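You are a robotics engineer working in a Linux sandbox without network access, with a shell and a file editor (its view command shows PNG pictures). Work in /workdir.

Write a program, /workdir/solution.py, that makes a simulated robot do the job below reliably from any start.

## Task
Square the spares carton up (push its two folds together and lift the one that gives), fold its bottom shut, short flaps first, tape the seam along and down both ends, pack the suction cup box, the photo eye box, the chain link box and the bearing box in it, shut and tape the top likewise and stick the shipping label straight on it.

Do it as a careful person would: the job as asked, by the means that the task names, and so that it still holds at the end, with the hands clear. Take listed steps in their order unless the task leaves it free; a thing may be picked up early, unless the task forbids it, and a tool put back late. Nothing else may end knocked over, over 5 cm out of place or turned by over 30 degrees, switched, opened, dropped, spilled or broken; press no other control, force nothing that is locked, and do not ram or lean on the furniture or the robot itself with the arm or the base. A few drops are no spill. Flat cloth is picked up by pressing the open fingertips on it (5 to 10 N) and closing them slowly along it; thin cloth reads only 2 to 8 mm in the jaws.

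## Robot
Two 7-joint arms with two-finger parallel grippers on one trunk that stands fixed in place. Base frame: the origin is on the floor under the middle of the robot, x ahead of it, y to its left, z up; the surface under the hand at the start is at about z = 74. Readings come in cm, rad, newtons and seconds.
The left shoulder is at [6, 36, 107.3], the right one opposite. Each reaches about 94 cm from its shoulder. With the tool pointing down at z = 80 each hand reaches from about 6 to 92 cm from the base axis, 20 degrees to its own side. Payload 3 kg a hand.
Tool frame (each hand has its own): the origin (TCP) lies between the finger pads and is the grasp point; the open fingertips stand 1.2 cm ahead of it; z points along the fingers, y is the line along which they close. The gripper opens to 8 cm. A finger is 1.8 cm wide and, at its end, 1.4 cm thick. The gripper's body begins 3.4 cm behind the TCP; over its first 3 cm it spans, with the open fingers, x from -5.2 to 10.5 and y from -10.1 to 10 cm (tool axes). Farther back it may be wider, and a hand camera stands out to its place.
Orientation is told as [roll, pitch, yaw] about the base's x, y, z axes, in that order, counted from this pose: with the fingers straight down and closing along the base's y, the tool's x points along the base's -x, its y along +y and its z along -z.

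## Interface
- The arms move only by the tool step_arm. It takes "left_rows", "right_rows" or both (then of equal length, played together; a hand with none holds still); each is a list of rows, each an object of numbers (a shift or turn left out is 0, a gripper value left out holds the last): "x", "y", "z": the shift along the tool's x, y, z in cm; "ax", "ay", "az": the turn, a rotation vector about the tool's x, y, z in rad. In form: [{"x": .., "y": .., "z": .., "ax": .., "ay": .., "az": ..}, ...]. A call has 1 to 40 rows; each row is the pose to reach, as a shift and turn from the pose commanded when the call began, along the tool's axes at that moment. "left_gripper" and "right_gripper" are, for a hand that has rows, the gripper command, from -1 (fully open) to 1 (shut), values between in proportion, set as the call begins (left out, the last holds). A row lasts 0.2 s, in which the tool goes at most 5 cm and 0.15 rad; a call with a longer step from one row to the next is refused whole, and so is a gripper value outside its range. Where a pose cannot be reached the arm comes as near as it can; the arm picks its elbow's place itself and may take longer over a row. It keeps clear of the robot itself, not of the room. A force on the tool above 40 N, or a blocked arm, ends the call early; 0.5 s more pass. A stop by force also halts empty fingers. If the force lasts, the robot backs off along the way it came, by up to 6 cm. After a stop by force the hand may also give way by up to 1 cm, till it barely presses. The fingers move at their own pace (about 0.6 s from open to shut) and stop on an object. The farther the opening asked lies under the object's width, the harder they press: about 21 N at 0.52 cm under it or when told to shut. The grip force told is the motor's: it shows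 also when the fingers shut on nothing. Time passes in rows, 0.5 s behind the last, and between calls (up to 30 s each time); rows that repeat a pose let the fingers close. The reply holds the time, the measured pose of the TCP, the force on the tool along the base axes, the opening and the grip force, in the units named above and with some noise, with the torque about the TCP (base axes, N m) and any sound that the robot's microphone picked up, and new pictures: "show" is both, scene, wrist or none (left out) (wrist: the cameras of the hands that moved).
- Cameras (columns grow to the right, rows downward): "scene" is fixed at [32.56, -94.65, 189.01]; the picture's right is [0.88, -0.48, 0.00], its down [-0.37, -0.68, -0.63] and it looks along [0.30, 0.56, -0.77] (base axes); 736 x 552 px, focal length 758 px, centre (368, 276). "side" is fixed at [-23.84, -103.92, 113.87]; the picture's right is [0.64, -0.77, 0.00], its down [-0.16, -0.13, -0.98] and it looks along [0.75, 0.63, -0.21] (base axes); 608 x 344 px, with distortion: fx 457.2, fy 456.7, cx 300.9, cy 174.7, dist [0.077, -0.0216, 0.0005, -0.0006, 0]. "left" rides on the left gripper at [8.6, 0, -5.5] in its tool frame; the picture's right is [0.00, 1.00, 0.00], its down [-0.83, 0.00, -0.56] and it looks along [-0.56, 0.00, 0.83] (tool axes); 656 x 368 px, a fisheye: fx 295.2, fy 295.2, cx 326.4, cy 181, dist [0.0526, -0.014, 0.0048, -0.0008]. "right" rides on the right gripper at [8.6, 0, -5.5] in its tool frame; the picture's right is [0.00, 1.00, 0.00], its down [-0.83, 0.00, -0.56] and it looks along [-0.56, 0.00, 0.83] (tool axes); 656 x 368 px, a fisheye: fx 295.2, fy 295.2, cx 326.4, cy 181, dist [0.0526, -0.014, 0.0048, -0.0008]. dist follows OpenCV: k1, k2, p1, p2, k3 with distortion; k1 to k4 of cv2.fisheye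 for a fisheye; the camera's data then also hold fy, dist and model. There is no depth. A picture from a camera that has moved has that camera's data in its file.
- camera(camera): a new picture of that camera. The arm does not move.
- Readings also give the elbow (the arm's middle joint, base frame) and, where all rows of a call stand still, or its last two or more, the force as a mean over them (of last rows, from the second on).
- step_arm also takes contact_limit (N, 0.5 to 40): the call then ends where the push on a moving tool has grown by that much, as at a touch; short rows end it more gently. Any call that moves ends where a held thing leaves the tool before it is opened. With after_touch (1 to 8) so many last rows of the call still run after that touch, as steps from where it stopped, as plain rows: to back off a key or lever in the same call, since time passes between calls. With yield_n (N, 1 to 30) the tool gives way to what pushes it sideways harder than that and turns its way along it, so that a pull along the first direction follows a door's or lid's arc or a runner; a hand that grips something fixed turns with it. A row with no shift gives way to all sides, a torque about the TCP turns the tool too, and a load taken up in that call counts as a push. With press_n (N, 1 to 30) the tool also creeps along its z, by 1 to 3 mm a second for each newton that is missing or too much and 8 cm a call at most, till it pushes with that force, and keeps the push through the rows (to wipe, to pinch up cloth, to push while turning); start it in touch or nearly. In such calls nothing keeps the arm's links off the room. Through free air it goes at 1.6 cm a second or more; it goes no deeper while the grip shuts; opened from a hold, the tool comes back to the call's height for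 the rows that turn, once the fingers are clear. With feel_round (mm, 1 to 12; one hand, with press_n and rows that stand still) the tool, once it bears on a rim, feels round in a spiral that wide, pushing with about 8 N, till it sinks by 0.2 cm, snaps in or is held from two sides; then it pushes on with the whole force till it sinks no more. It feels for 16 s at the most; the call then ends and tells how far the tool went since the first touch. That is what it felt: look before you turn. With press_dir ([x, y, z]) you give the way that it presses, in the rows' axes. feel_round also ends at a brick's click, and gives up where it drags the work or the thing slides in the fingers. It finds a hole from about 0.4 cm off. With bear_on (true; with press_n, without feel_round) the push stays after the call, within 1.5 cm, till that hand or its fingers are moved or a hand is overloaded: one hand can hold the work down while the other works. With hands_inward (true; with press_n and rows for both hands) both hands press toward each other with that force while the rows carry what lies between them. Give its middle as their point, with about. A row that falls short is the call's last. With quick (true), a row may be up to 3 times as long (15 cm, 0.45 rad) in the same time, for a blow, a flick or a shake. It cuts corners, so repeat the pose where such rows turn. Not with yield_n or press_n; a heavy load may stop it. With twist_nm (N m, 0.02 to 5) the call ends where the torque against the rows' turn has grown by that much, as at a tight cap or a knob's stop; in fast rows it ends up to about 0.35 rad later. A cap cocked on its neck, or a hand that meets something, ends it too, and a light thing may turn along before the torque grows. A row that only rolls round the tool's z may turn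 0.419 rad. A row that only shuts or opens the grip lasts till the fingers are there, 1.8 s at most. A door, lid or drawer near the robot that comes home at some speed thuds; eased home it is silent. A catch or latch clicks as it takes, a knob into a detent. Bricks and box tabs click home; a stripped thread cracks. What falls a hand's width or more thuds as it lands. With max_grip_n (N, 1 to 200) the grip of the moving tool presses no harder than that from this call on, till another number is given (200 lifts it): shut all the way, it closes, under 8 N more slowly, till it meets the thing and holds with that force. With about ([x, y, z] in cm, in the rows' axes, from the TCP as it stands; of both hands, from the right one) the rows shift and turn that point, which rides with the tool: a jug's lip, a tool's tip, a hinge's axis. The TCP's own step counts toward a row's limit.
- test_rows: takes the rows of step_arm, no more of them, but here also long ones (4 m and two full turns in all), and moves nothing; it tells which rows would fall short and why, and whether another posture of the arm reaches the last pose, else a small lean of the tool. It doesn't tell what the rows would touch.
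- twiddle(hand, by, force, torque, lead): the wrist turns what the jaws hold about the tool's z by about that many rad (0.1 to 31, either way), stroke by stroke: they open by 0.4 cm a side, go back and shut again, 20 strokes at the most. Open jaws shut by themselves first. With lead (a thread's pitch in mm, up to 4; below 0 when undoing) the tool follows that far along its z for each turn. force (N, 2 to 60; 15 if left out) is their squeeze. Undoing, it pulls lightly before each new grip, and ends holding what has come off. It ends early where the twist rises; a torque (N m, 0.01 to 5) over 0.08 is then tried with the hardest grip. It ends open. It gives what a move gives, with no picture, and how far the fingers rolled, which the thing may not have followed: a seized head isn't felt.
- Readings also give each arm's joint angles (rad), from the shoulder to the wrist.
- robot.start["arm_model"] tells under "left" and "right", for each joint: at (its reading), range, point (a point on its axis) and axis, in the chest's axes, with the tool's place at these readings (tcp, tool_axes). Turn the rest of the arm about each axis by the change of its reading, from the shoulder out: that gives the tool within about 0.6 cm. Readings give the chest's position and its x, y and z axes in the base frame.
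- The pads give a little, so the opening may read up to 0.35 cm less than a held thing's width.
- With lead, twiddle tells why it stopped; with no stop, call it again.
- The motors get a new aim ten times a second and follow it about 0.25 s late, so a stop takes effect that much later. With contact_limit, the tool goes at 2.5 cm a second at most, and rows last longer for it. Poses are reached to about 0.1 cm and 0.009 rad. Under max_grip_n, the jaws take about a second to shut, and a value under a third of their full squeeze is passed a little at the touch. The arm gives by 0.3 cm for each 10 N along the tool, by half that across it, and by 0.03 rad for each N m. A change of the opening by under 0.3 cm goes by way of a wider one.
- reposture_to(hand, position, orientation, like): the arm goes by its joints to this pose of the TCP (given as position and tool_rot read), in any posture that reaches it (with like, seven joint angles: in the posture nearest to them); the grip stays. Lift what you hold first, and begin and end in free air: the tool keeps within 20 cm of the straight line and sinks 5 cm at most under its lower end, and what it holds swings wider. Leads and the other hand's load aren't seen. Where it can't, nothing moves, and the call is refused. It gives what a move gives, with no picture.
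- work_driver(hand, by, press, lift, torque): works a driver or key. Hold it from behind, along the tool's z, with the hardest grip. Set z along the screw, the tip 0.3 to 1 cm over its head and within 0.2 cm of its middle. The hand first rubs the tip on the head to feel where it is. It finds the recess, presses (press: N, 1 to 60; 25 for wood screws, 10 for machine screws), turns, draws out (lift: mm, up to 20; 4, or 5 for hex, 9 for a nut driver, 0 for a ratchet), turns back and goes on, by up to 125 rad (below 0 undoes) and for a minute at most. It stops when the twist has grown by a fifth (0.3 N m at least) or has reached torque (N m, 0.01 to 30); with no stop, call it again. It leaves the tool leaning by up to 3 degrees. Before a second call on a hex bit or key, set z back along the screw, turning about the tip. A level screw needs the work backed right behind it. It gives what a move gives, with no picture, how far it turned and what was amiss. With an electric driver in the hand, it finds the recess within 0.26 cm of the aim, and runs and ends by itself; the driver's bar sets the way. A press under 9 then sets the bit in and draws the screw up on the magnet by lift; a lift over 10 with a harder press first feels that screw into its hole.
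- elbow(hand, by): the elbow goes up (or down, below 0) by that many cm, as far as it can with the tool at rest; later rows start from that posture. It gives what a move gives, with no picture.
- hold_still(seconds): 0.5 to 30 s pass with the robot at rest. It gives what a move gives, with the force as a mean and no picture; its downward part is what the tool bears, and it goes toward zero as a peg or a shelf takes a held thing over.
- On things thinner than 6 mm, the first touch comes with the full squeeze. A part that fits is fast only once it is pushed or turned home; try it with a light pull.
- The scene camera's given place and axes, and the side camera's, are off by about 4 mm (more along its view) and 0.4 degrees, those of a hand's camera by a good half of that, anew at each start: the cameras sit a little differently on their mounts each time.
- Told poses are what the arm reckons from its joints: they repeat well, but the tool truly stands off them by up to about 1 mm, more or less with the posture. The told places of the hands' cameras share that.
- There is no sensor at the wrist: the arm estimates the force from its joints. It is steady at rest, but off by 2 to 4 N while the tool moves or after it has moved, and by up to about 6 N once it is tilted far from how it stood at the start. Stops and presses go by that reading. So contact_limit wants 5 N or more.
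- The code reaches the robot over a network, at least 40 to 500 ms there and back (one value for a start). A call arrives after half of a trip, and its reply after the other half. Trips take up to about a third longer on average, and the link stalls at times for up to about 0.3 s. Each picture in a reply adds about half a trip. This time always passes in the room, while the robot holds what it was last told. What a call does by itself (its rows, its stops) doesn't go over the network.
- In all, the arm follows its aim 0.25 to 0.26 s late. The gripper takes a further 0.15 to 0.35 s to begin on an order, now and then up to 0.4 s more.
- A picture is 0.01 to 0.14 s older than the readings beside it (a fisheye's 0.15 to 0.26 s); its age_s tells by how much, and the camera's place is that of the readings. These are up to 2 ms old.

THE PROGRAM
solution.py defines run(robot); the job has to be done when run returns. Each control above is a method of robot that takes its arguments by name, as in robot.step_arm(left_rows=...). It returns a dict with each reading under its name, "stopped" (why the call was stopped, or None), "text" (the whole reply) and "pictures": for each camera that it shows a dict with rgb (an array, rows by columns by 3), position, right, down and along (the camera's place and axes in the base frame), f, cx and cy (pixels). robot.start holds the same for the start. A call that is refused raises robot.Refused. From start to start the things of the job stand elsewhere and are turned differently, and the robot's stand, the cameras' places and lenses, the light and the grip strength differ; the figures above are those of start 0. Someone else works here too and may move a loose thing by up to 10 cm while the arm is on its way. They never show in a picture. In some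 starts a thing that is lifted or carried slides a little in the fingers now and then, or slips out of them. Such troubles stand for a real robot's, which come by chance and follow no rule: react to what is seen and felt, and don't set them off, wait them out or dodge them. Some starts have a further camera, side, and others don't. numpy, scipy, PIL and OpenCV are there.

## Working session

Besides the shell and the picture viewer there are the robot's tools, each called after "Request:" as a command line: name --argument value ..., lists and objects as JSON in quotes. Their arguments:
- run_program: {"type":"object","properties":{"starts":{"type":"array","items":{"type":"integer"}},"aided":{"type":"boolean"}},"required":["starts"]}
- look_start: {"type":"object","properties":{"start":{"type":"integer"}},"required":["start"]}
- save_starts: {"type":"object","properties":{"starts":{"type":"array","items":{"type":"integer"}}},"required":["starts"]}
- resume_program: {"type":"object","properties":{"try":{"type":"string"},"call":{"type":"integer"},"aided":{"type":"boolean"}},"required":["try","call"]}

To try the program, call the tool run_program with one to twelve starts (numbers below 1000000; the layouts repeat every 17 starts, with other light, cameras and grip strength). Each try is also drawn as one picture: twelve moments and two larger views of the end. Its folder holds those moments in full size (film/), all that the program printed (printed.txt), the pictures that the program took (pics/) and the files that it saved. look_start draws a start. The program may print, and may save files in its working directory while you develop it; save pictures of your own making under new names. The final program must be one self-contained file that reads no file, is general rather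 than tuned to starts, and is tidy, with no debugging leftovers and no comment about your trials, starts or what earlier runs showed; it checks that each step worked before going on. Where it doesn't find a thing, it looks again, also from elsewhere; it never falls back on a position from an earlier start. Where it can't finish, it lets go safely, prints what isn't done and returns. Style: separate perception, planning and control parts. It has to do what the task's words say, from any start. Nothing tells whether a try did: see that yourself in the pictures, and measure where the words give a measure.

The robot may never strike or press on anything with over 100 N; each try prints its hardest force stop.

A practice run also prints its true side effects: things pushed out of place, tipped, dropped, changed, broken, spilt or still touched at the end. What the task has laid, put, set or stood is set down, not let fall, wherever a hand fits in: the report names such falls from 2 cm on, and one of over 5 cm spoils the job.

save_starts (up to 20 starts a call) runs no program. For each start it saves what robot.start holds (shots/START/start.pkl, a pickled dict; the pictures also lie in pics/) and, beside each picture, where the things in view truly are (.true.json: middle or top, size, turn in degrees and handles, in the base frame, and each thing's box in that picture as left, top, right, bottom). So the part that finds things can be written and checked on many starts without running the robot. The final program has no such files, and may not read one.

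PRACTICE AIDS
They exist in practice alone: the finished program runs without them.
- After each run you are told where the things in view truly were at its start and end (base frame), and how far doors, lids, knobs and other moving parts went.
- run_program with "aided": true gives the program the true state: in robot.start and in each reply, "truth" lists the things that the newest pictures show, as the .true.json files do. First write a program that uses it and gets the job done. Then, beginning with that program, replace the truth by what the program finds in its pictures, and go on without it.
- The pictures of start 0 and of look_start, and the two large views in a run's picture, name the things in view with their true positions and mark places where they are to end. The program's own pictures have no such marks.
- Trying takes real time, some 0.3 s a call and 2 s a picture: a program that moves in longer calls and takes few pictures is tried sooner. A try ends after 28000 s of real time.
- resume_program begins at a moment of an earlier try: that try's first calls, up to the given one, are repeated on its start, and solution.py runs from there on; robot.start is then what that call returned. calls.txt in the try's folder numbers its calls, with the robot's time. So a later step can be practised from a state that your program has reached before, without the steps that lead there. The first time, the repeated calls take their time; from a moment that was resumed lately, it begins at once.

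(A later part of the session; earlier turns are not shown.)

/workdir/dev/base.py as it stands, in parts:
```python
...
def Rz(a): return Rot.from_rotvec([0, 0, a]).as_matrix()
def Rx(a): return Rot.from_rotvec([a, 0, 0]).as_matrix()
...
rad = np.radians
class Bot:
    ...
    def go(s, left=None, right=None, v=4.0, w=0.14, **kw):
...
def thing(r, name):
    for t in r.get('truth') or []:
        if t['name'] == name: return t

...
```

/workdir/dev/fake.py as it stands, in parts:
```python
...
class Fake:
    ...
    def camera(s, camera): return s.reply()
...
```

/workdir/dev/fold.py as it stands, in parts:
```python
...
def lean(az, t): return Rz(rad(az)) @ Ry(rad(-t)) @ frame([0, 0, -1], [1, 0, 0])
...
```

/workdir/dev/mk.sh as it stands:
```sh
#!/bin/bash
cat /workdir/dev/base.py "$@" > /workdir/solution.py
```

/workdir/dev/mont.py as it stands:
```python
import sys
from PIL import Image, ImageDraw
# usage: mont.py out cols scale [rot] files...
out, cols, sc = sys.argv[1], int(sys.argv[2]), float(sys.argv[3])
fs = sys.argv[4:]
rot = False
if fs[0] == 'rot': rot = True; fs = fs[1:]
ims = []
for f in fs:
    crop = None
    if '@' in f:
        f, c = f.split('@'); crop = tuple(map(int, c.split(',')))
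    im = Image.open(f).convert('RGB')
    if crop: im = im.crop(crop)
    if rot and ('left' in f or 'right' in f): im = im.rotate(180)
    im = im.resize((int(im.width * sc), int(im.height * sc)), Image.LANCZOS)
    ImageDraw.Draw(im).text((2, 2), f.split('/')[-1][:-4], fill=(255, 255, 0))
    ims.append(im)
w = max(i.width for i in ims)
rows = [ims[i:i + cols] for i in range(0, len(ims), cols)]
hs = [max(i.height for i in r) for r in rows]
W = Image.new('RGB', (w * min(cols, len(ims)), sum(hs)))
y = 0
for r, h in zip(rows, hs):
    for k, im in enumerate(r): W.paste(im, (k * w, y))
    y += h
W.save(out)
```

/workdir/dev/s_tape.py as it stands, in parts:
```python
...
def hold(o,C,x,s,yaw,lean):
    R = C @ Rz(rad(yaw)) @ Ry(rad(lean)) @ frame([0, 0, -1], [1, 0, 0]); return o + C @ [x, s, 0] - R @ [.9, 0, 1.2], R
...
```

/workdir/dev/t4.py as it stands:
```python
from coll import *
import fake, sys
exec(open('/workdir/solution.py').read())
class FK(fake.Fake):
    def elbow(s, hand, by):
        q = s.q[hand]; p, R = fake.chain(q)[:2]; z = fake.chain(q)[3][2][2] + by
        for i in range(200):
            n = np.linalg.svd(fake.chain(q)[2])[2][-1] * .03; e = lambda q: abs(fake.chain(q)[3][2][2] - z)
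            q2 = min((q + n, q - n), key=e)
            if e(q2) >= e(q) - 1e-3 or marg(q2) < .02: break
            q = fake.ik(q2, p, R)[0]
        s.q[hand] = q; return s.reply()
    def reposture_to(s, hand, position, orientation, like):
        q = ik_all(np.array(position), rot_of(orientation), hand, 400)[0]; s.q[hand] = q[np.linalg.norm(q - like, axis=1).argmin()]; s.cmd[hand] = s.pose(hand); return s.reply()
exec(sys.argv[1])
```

Request:
resume_program --try "037_start11" --call 170 --aided true

```text
start 11: the program ran to its end; ended at 433 s after 30 calls; force stops 0; side effects: none; picture: runs/038_start11/film.png
truly, at the start (base frame, cm): spares carton middle [65.8, -13.3, 74.2], turned -81.0 degrees; suction cup box middle [63.2, 10.0, 75.8], turned 8.0 degrees; spares carton inside top [61.4, -14.0, 81.8], turned -81.0 degrees; photo eye box middle [76.2, 8.7, 75.5], turned 68.0 degrees; chain link box middle [61.4, 20.9, 75.3], turned 42.0 degrees; bearing box middle [90.1, -10.8, 75.7], turned 54.0 degrees; shipping label middle [88.7, 12.9, 81.5], turned -115.0 degrees; spares carton back bottom flap middle [59.4, -29.5, 75.1], turned to 0.0 degrees (shut 90.0, open 0.0); spares carton right bottom flap middle [60.3, -32.9, 74.4], turned to -0.0 degrees (shut 90.0, open 0.0); spares carton back wall middle [68.1, -28.1, 75.1], turned to 178.0 degrees (shut 90.0, open 0.0); spares carton right wall middle [68.7, -31.5, 74.4], turned to 2.0 degrees (shut 90.0, open 0.0); spares carton front bottom flap middle [57.0, -14.6, 74.2], turned to 0.0 degrees (shut 90.0, open 0.0); spares carton back top flap middle [76.9, -26.7, 75.1], turned to 0.0 degrees (shut 90.0, open 0.0); spares carton right top flap middle [77.1, -30.2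, 74.4], turned to -0.0 degrees (shut 90.0, open 0.0); spares carton left bottom flap middle [56.9, -11.1, 74.8], turned to 0.0 degrees (shut 90.0, open 0.0); spares carton left wall middle [65.2, -9.8, 74.8], turned to 2.0 degrees (shut 90.0, open 0.0)
truly, at the end (base frame, cm): spares carton middle [70.4, -8.6, 79.2], turned -33.0 degrees; suction cup box middle [63.1, 12.6, 75.8], turned 5.0 degrees; spares carton inside top [66.2, -15.0, 74.8], turned -33.0 degrees; photo eye box middle [76.2, 8.7, 75.5], turned 68.0 degrees; chain link box middle [61.4, 20.9, 75.3], turned 42.0 degrees; bearing box middle [90.1, -10.8, 75.7], turned 54.0 degrees; shipping label middle [88.7, 12.9, 81.5], turned -115.0 degrees; spares carton front top flap middle [70.4, -8.5, 88.1], turned to -0.2 degrees (shut 90.0, open 0.0); spares carton left top flap middle [56.7, -8.9, 87.7], turned to -1.0 degrees (shut 90.0, open 0.0); spares carton right top flap middle [75.6, -21.1, 87.7], turned to -0.9 degrees (shut 90.0, open 0.0); spares carton back top flap middle [60.0, -24.6, 85.2], turned to -76.2 degrees (shut 90.0, open 0.0); spares carton left wall middle [56.8, -8.9, 79.2], turned to 89.9 degrees (shut 90.0, open 0.0); spares carton right wall middle [75.6, -21.1, 79.2], turned to 89.9 degrees (shut 90.0, open 0.0); spares carton back wall middle [62.0, -21.5, 79.2], turned to 90.1 degrees (shut 90.0, open 0.0); spares carton front bottom flap middle [68.3, -11.8, 74.2], turned to 90.1 degrees (shut 90.0, open 0.0); spares carton left bottom flap middle [60.0, -11.0, 74.6], turned to 89.8 degrees (shut 90.0, open 0.0)
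truly, parts that move: spares carton back bottom flap turns from 90 (shut) to 0 (open) degrees: 0 at the start, 0 to 90.3 on the way, 90 at the end; spares carton right bottom flap turns from 90 (shut) to 0 (open) degrees: -0 at the start, -0 to 90 on the way, 89.8 at the end; spares carton back wall turns from 90 (shut) to 0 (open) degrees: 178 at the start, 90.1 to 178 on the way, 90.1 at the end; spares carton right wall turns from 90 (shut) to 0 (open) degrees: 2 at the start, 2 to 89.9 on the way, 89.9 at the end; spares carton front bottom flap turns from 90 (shut) to 0 (open) degrees: 0 at the start, 0 to 90.3 on the way, 90.1 at the end; spares carton back top flap turns from 90 (shut) to 0 (open) degrees: 0 at the start, -136.2 to 0.7 on the way, -76.2 at the end; spares carton right top flap turns from 90 (shut) to 0 (open) degrees: -0 at the start, -4.8 to 0.6 on the way, -0.9 at the end; spares carton left bottom flap turns from 90 (shut) to 0 (open) degrees: 0 at the start, 0 to 90 on the way, 89.8 at the end
FL[-0.7, -1.3, 0.5] FR[-0.7, 2.2, -1.3] 0.34 0.34
 FL[0.8, 0.4, -0.9] FR[0.1, -0.9, -1.3] C[70.3, -8.6, 79.2] y-33 t90 ft=1 kb=90 kt=1 kw=90 lb=90 lt=-1 lw=90 rb=90 rt=-1 rw=90
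 FL[1.0, 1.5, -0.1] FR[-0.9, -0.4, -2.2] C[70.3, -8.6, 79.2] y-33 t90 fb=90 ft=-0 kb=90 kt=1 kw=90 lb=90 lt=-1 lw=90 rt=-1 rw=90
40 FL[-1.9, -3.6, 0.1] FR[1.6, 0.8, 3.1] C[70.2, -8.8, 79.4] y-33 t91 fb=90 ft=-2 kb=90 kt=-35 kw=90 lb=90 lt=-1 lw=90 rt=-1 rw=90
90 FL[-1.6, -1.1, -0.6] FR[0.8, 0.4, 3.8] C[70.2, -8.7, 79.2] y-33 t90 fb=90 ft=-1 kb=90 kt=-88 kw=90 lb=90 lt=-1 lw=90 rt=-1 rw=90
115 FL[-1.4, 0.2, 0.1] FR[1.2, -1.3, 5.5] C[70.3, -8.6, 79.3] y-33 t90 fb=90 ft=-1 kb=90 kt=-118 kw=90 lb=90 lt=-1 lw=90 rt=-1 rw=90
128 FL[-0.5, -0.1, 0.7] FR[-0.6, -0.6, 5.6] C[70.3, -8.6, 79.3] y-33 t90 fb=90 ft=-0 kb=90 kt=-136 kw=90 lb=90 lt=-1 lw=90 rb=90 rt=-1
 FL[-0.1, -0.3, -0.1] FR[1.5, 0.4, -1.9] C[70.4, -8.6, 79.2] y-33 t90 fb=90 ft=-0 kt=-76 kw=90 lb=90 lt=-1 lw=90 rt=-1 rw=90
```

```bash
cd /workdir; cp dev/e.py dev/e038.py
cat > dev/e.py <<'E'
BOX = {'chain': ([61.4, 20.9], 42, 2.6), 'photo': ([76.2, 8.7], 68, 3.0), 'suction': ([63.1, 12.6], 5, 3.6), 'bearing': ([90.1, -10.8], 54, 3.4)}
def run(robot):
    b = Bot(robot); c = np.array([66.2, -15.05, 0]); A = rad(57); C = Rz(A); TH = 20
    def P(n, s, z, rho, th=TH): return c + C @ [n, s, z], C @ Rx(rad(rho)) @ lean(180, th)
    def rep(tag):
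        r = robot.camera(camera='scene'); t = thing(r, 'spares carton inside')
        if t: print(tag, b.last['left_force'], 'carton', (C.T @ (t['top'] - c)).round(2)[:2], t['yaw'], [(x['name'][:4], (C.T @ (x['centre'] - c)).round(1).tolist(), x['yaw'], x['tilt']) for x in r['truth'] if x['name'].endswith('box') and np.linalg.norm((x['centre'] - c)[:2]) < 13])
    def pick(h, n, az, th=TH):
        p = np.r_[BOX[n][0], 74 + BOX[n][2] - .1]; R = lean(az, th)
        b.go(**{h: (p + [0, 0, 22], R), h + '_gripper': -.8}); b.go(**{h: (p + [0, 0, 4], R)}); b.go(**{h: (p, R)}, v=1); b.hold(h, 3, **{h + '_gripper': 1}); r = b.go(**{h: (p + [0, 0, 21], R)}, v=2); print(r[h + '_finger_gap'], r[h + '_force'])
    for n, az, k in (('chain', 42, 1), ('photo', 68, -1)):
        pick('left', n, az)
        b.go(left=P(-2.7, 1.9 * k, 98, 18 * k), v=3); b.go(left=P(-2.7, 1.9 * k, 84, 18 * k), v=2); rep('in')
        b.go(left=P(-2.7, 1.9 * k, 78.5, 18 * k), v=1); rep('down')
        b.hold('left', 3, left_gripper=-.45); b.go(left=P(-2.7, 1.9 * k, 82.5, 18 * k), v=1); rep('free')
        b.go(left=P(-2.7, -.9 * k, 81.5, -6 * k), left_gripper=1); b.go(left=P(-2.7, -.9 * k, 78.1, -6 * k), v=1); rep('beside')
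        b.go(left=P(-2.7, .2 * k, 77.9, 0), v=.3)
        for g in (.5, 0, -.5, -1): b.hold('left', 1, left_gripper=g)
        rep('pushed'); b.hold('left', 1, left_gripper=-.5); b.go(left=P(-2.7, 0, 98, 0), v=2)
    pick('left', 'suction', 5)
    b.go(left=P(-2.7, 0, 98, 0), v=3); b.go(left=P(-2.7, 0, 84, 0), v=2); b.go(left=P(-2.7, 0, 78, 0), v=1); b.hold('left', 3, left_gripper=-.5); rep('suction')
    for i in range(2):
        b.go(left=P(-5, 0, 78.4, 0), v=1); b.hold('left', 3, left_gripper=1); b.go(left=P(-2.7, 0, 78.5, 0), v=.6); b.hold('left', 2, left_gripper=-.5); rep('shift')
    b.go(left=P(-2.7, 0, 100, 0), v=2, show='wrist'); b.go(left=(np.array([55, 25, 105.]), b.cmd['left'][1])); rep('end')
E
bash dev/mk.sh dev/fold.py dev/gun.py dev/e.py; cd dev; python3 t4.py "
snap=lambda b,tag=0:0; F=lambda r:''
f=FK([.535,.921,.151,.82,-.122,1.407,.071],[-.379,.043,-.062,2.024,.437,1.063,-1.648]); run(f); print(f.q)"
```

```text
0 [0, 0, 0]
  [run:266] d33 l m0.01(q7) w71.9 dq0.30 FAIL13.4
  [run:266] d33 l m0.01(q7) w71.9 dq0.06 FAIL14.3
  [run:267] d36 l m0.01(q7) w71.9 dq0.04 FAIL14.7
  [run:268] d39 l m0.01(q7) w71.9 dq0.02 FAIL15.0
  [run:268] d38 l m0.01(q7) w71.9 dq0.02 FAIL15.1
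  [run:269] d42 l m0.01(q7) w71.9 dq0.29 FAIL20.3
  [run:269] d47 l m0.01(q7) w70.1 dq0.02 FAIL19.8
  [run:270] d48 l m0.01(q7) w70.7 dq0.03 FAIL20.2
  [run:271] d47 l m0.01(q7) w70.7 dq0.00 FAIL20.2
  [run:271] d47 l m0.01(q7) w70.7 dq0.00 FAIL20.2
  [run:271] d47 l m0.01(q7) w70.7 dq0.00 FAIL20.2
  [run:271] d47 l m0.01(q7) w70.7 dq0.00 FAIL20.2
  [run:272] d47 l m0.01(q7) w70.7 dq0.00 FAIL20.2
  [run:272] d42 l m0.01(q7) w70.9 dq0.03 FAIL19.7
  [pick:263] d39 l m0.01(q7) w71.9 dq2.21 FAIL84.4
0 [0, 0, 0]
  [run:266] d42 l m0.37(q2) w71.9 dq0.50 FAIL16.9
  [run:269] d47 l m0.50(q2) w71.1 dq0.24
  [run:269] d47 l m0.41(q2) w71.5 dq0.02
  [run:270] d48 l m0.43(q2) w71.3 dq0.05
  [run:271] d48 l m0.48(q2) w70.7 dq0.00
  [run:271] d48 l m0.48(q2) w70.7 dq0.00
  [run:271] d48 l m0.48(q2) w70.7 dq0.00
  [run:271] d48 l m0.48(q2) w70.7 dq0.00
  [run:272] d48 l m0.48(q2) w70.7 dq0.00
  [pick:263] d33 l m0.01(q7) w68.3 dq0.26 FAIL22.8
  [pick:263] d33 l m0.01(q7) w51.4 dq0.11 FAIL22.7
  [pick:263] d35 l m0.01(q7) w52.4 dq0.04 FAIL21.1
  [pick:263] d36 l m0.01(q7) w52.4 dq0.01 FAIL20.7
  [pick:263] d33 l m0.01(q7) w51.9 dq0.06 FAIL22.8
0 [0, 0, 0]
  [run:274] d33 l m0.01(q7) w70.9 dq0.23 FAIL19.4
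  [run:274] d42 l m0.33(q2) w70.7 dq0.04
  [run:274] d44 l m0.30(q2) w70.9 dq0.04
  [run:274] d46 l m0.31(q2) w70.9 dq0.03
  [run:276] d46 l m0.34(q2) w71.0 dq0.02
  [run:276] d46 l m0.35(q2) w71.0 dq0.02
  [run:276] d46 l m0.37(q2) w70.9 dq0.01
  [run:276] d48 l m0.40(q2) w70.8 dq0.01
  [run:276] d46 l m0.39(q2) w70.9 dq0.01
  [run:276] d46 l m0.39(q2) w70.9 dq0.01
  [run:276] d46 l m0.41(q2) w70.9 dq0.01
  [run:276] d48 l m0.42(q2) w70.7 dq0.00
  [run:277] d41 l m0.47(q2) w71.0 dq0.04
{'left': array([ 1.25909645, -0.06303404, -1.12892881,  2.1471087 ,  0.27813405,
        1.1880837 ,  1.00402269]), 'right': array([-0.379,  0.043, -0.062,  2.024,  0.437,  1.063, -1.648])}
```

```bash
cd /workdir; ls; ls dev runs
```

```text
dev
pics
runs
shots
solution.py
start0
dev:
base.py
coll.py
e.py
e029.py
e035.py
e037.py
e038.py
end3.py
exp1.py
exp2.py
fake.py
fold.py
gun.py
kin.py
last.sh
mk.sh
mont.py
s_tape.py
s_tape2.py
s_tape3.py
s_tape4.py
s_tape5.py
survey.py
t1.py
t2.py
t3.py
t4.py
t5.py

runs:
002_start0
003_start9
004_start9
005_start9
006_start1
007_start1
008_start11
009_start11
010_start11
011_start11
012_start11
013_start11
014_start11
015_start11
016_start11
017_start11
018_start11
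019_start9
020_start9
021_start11
022_start11
023_start11
024_start11
025_start11
026_start9
027_start11
028_start11
029_start11
030_start0
030_start1
030_start2
030_start3
030_start4
030_start5
030_start6
030_start7
030_start8
031_start10
031_start11
031_start12
031_start13
031_start14
031_start15
031_start16
031_start9
032_start11
033_start11
034_start11
035_start11
036_start11
037_start11
038_start11
```

```bash
cd /workdir; cat dev/base.py; cat dev/mk.sh dev/last.sh
```

```text
import numpy as np, cv2, json, pickle, time
from scipy.spatial.transform import Rotation as Rot, Slerp

DOWN = np.diag([-1.0, 1.0, -1.0])

def rot_of(rpy):
    return Rot.from_euler('xyz', rpy).as_matrix() @ DOWN

def rpy_of(R):
    return Rot.from_matrix(R @ DOWN.T).as_euler('xyz')

def unit(v):
    v = np.asarray(v, float); return v / np.linalg.norm(v)

def frame(z, x):
    z = unit(z); x = np.asarray(x, float); x = unit(x - z * (x @ z))
    return np.column_stack([x, np.cross(z, x), z])

def Rz(a): return Rot.from_rotvec([0, 0, a]).as_matrix()
def Rx(a): return Rot.from_rotvec([a, 0, 0]).as_matrix()
def Ry(a): return Rot.from_rotvec([0, a, 0]).as_matrix()
rad = np.radians

class Bot:
    def __init__(s, robot):
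        s.r = robot; s.last = robot.start; s.heard = ''
        if 'left_position' not in s.last: s.last = robot.hold_still(seconds=.5)
        s.cmd = {h: s.pose(h) for h in ('left', 'right')}
        s.lost = {'left': False, 'right': False}
    def pose(s, h):
        return np.array(s.last[h + '_position'], float), rot_of(s.last[h + '_tool_rot'])
    def go(s, left=None, right=None, v=4.0, w=0.14, **kw):
        tg = {h: t for h, t in (('left', left), ('right', right)) if t is not None}
        n = 1
        for h, (p, R) in tg.items():
            p0, R0 = s.cmd[h]
            n = max(n, np.linalg.norm(np.array(p) - p0) / v, Rot.from_matrix(R0.T @ R).magnitude() / w)
        n = int(np.ceil(n))
        path = {}
        for h, (p, R) in tg.items():
            p0, R0 = s.cmd[h]; rv = Rot.from_matrix(R0.T @ R).as_rotvec()
            path[h] = [(p0 + (np.array(p) - p0) * k / n, R0 @ Rot.from_rotvec(rv * k / n).as_matrix()) for k in range(1, n + 1)]
        return s.play(path, **kw)
    def guess(s, h):
        p, R = s.pose(h); f = R.T @ s.last[h + '_force']
        s.cmd[h] = (p - R @ (f * [.015, .015, .03]), s.cmd[h][1] if Rot.from_matrix(R.T @ s.cmd[h][1]).magnitude() < .03 else R); s.lost[h] = True
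    def play(s, path, **kw):
        if any(np.linalg.norm(ps[0][0] - s.cmd[h][0]) > 4.9 or Rot.from_matrix(s.cmd[h][1].T @ ps[0][1]).magnitude() > .149 for h, ps in path.items()):
            print('jump'); s.go(**{h: ps[0] for h, ps in path.items()})
        n = len(next(iter(path.values())))
        for i in range(0, n, 40):
            a = dict(kw)
            if i + 40 < n: a.pop('show', None)
            for h, ps in path.items():
                p0, R0 = s.cmd[h]; rows = []
                for p, R in ps[i:i + 40]:
                    d = R0.T @ (p - p0); r = Rot.from_matrix(R0.T @ R).as_rotvec()
                    rows.append(dict(zip(('x', 'y', 'z', 'ax', 'ay', 'az'), map(float, np.r_[d, r]))))
                a[h + '_rows'] = rows
            s.last = s.r.step_arm(**a)
            for h, ps in path.items():
                s.cmd[h] = ps[min(i + 39, n - 1)]
                far = [s.last[k] for k in s.last if k.startswith(h) and 'reach' in k]
                if far:
                    print(s.last['clock'], h, 'REACH', far, Q(s.last, h)); s.nfar = getattr(s, 'nfar', 0) + 1
                    if s.nfar > 1: raise SystemExit
                if far or s.last['stopped'] or 'press_n' in kw or 'yield_n' in kw: s.guess(h)
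                elif s.lost[h] and np.linalg.norm(s.last[h + '_force']) < 6.5:
                    s.cmd[h] = s.pose(h); s.lost[h] = False
            for k in s.last:
                if 'sound' in k or 'heard' in k: print('  >', s.last[k], end=' '); s.heard += str(s.last[k])
            if s.last['stopped']:
                print(s.last['clock'], 'STOPPED', s.last['stopped'][:110])
                if 'contact_limit' not in kw:
                    print(state(s.r.camera(camera='scene'))); s.r.camera(camera='side'); raise SystemExit
                break
        return s.last
    def hold(s, h, n=2, **kw):
        return s.play({k: [s.cmd[k]] * n for k in (('left', 'right') if h == 'both' else (h,))}, **kw)

CT = np.column_stack([[0, 1, 0], unit([-0.828, 0, -0.561]), unit([-0.561, 0, 0.828])])
def cam_pose(eye, target, up_hint):
    along = unit(np.array(target, float) - eye)
    right = unit(np.cross(along, up_hint)); down = np.cross(along, right)
    R = np.column_stack([right, down, along]) @ CT.T
    return np.array(eye, float) - R @ [8.6, 0, -5.5], R

def thing(r, name):
    for t in r.get('truth') or []:
        if t['name'] == name: return t

def project(cam, P):
    P = np.asarray(P, float); d = P - cam['position']
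    x, y, z = d @ cam['right'], d @ cam['down'], d @ cam['along']
    k = cam.get('dist'); m = cam.get('model')
    if m == 'fisheye':
        r = np.hypot(x, y) + 1e-9; t = np.arctan2(r, z); t2 = t * t
        s = t * (1 + t2 * (k[0] + t2 * (k[1] + t2 * (k[2] + t2 * k[3])))) / r
        u, v = x * s, y * s; bad = t > 1.45
    else:
        bad = z < 1; z = np.maximum(z, 1); u, v = x / z, y / z
        if k is not None:
            r2 = u * u + v * v; s = 1 + r2 * (k[0] + r2 * (k[1] + r2 * k[4])); bad = bad | (r2 > 1.2)
            u, v = u * s + 2 * k[2] * u * v + k[3] * (r2 + 2 * u * u), v * s + k[2] * (r2 + 2 * v * v) + 2 * k[3] * u * v
    uv = np.stack([cam['cx'] + cam['f'] * u, cam['cy'] + cam.get('fy', cam['f']) * v], -1)
    return np.where(np.asarray(bad)[..., None], -1e4, uv)

def ray(cam, uv):
    uv = np.asarray(uv, float)
    u = (uv[..., 0] - cam['cx']) / cam['f']; v = (uv[..., 1] - cam['cy']) / cam.get('fy', cam['f'])
    k = cam.get('dist'); r = np.hypot(u, v) + 1e-9
    if cam.get('model') == 'fisheye':
        t = r.copy()
        for _ in range(8): t2 = t * t; t = r / (1 + t2 * (k[0] + t2 * (k[1] + t2 * (k[2] + t2 * k[3]))))
        d = np.stack([u / r * np.sin(t), v / r * np.sin(t), np.cos(t)], -1)
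    else:
        t = r.copy()
        if k is not None:
            for _ in range(8): t2 = t * t; t = r / (1 + t2 * (k[0] + t2 * (k[1] + t2 * k[4])))
        d = np.stack([u * t / r, v * t / r, np.ones_like(u)], -1); d /= np.linalg.norm(d, axis=-1, keepdims=True)
    return d @ np.array([cam['right'], cam['down'], cam['along']])

def ortho(cam, origin, ex, ey, nx, ny):
    """pixel (i,j) shows origin + i*ex + j*ey"""
    I, J = np.meshgrid(np.arange(nx), np.arange(ny))
    uv = project(cam, np.asarray(origin) + I[..., None] * np.asarray(ex) + J[..., None] * np.asarray(ey)).astype(np.float32)
    return cv2.remap(cam['rgb'], uv[..., 0], uv[..., 1], cv2.INTER_CUBIC)

def state(r):
    out = []
    for t in r.get('truth') or []:
        n = t['name']
        if n == 'spares carton': out.insert(0, f"C{t['centre']} y{t['yaw']:.0f} t{t['tilt']}")
        elif 'now' in t: out.append(''.join(w[0] if w != 'back' else 'k' for w in n.split()[2:4]) + f"={t['now']:.0f}")
    return ' '.join(sorted(out))
def F(r): return f"FL{r['left_force']} FR{r['right_force']}"

def snap(b, cam='scene', tag=''):
    r = b.r.camera(camera=cam); print(tag, F(b.last), state(r)); return r

def sweep(b, fn, n, **kw):
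    ps = [fn(k / n) for k in range(1, n + 1)]
    return b.play({h: [p[h] for p in ps] for h in ps[0]}, **kw)
def mix(a, b, t): return a + (b - a) * t
def Q(r, h): return np.round(r[h + '_joint angles'], 2).tolist()

def look(b, cams=('scene',)):
    T = {}
    for c in cams:
        for t in b.r.camera(camera=c)['truth']: T[t['name']] = t
    return dict(truth=list(T.values()))
def tube(r):
    """standing tube: centre, yaw of long axis (pointing left, 0 = +y), wall angle"""
    t = thing(r, 'spares carton'); a = rad(t['yaw'] + 90)
    for n in ('back', 'left', 'right'):
        w = thing(r, f'spares carton {n} wall')
        if w: th = rad(180 - w['now'] if n == 'back' else w['now'])
    c = np.array(t['centre']) + Rz(a) @ [.17 + 7.5 * np.sin(th), -7.5 * np.cos(th), 0]
    return c, a, th
#!/bin/bash
cat /workdir/dev/base.py "$@" > /workdir/solution.py
#!/bin/bash
# last.sh pattern cols scale [crop] [skip] [count]
D=$(ls -d /workdir/runs/* | tail -1)
F=$(ls $D/pics/*.png | grep -v /000_ | grep -E "$1" | tail -n +$((${5:-0}+1)) | head -${6:-99} | sed "s/\$/$4/")
echo $D $(echo $F | wc -w)
python3 /workdir/dev/mont.py /workdir/pics/m.png $2 $3 rot $F
```

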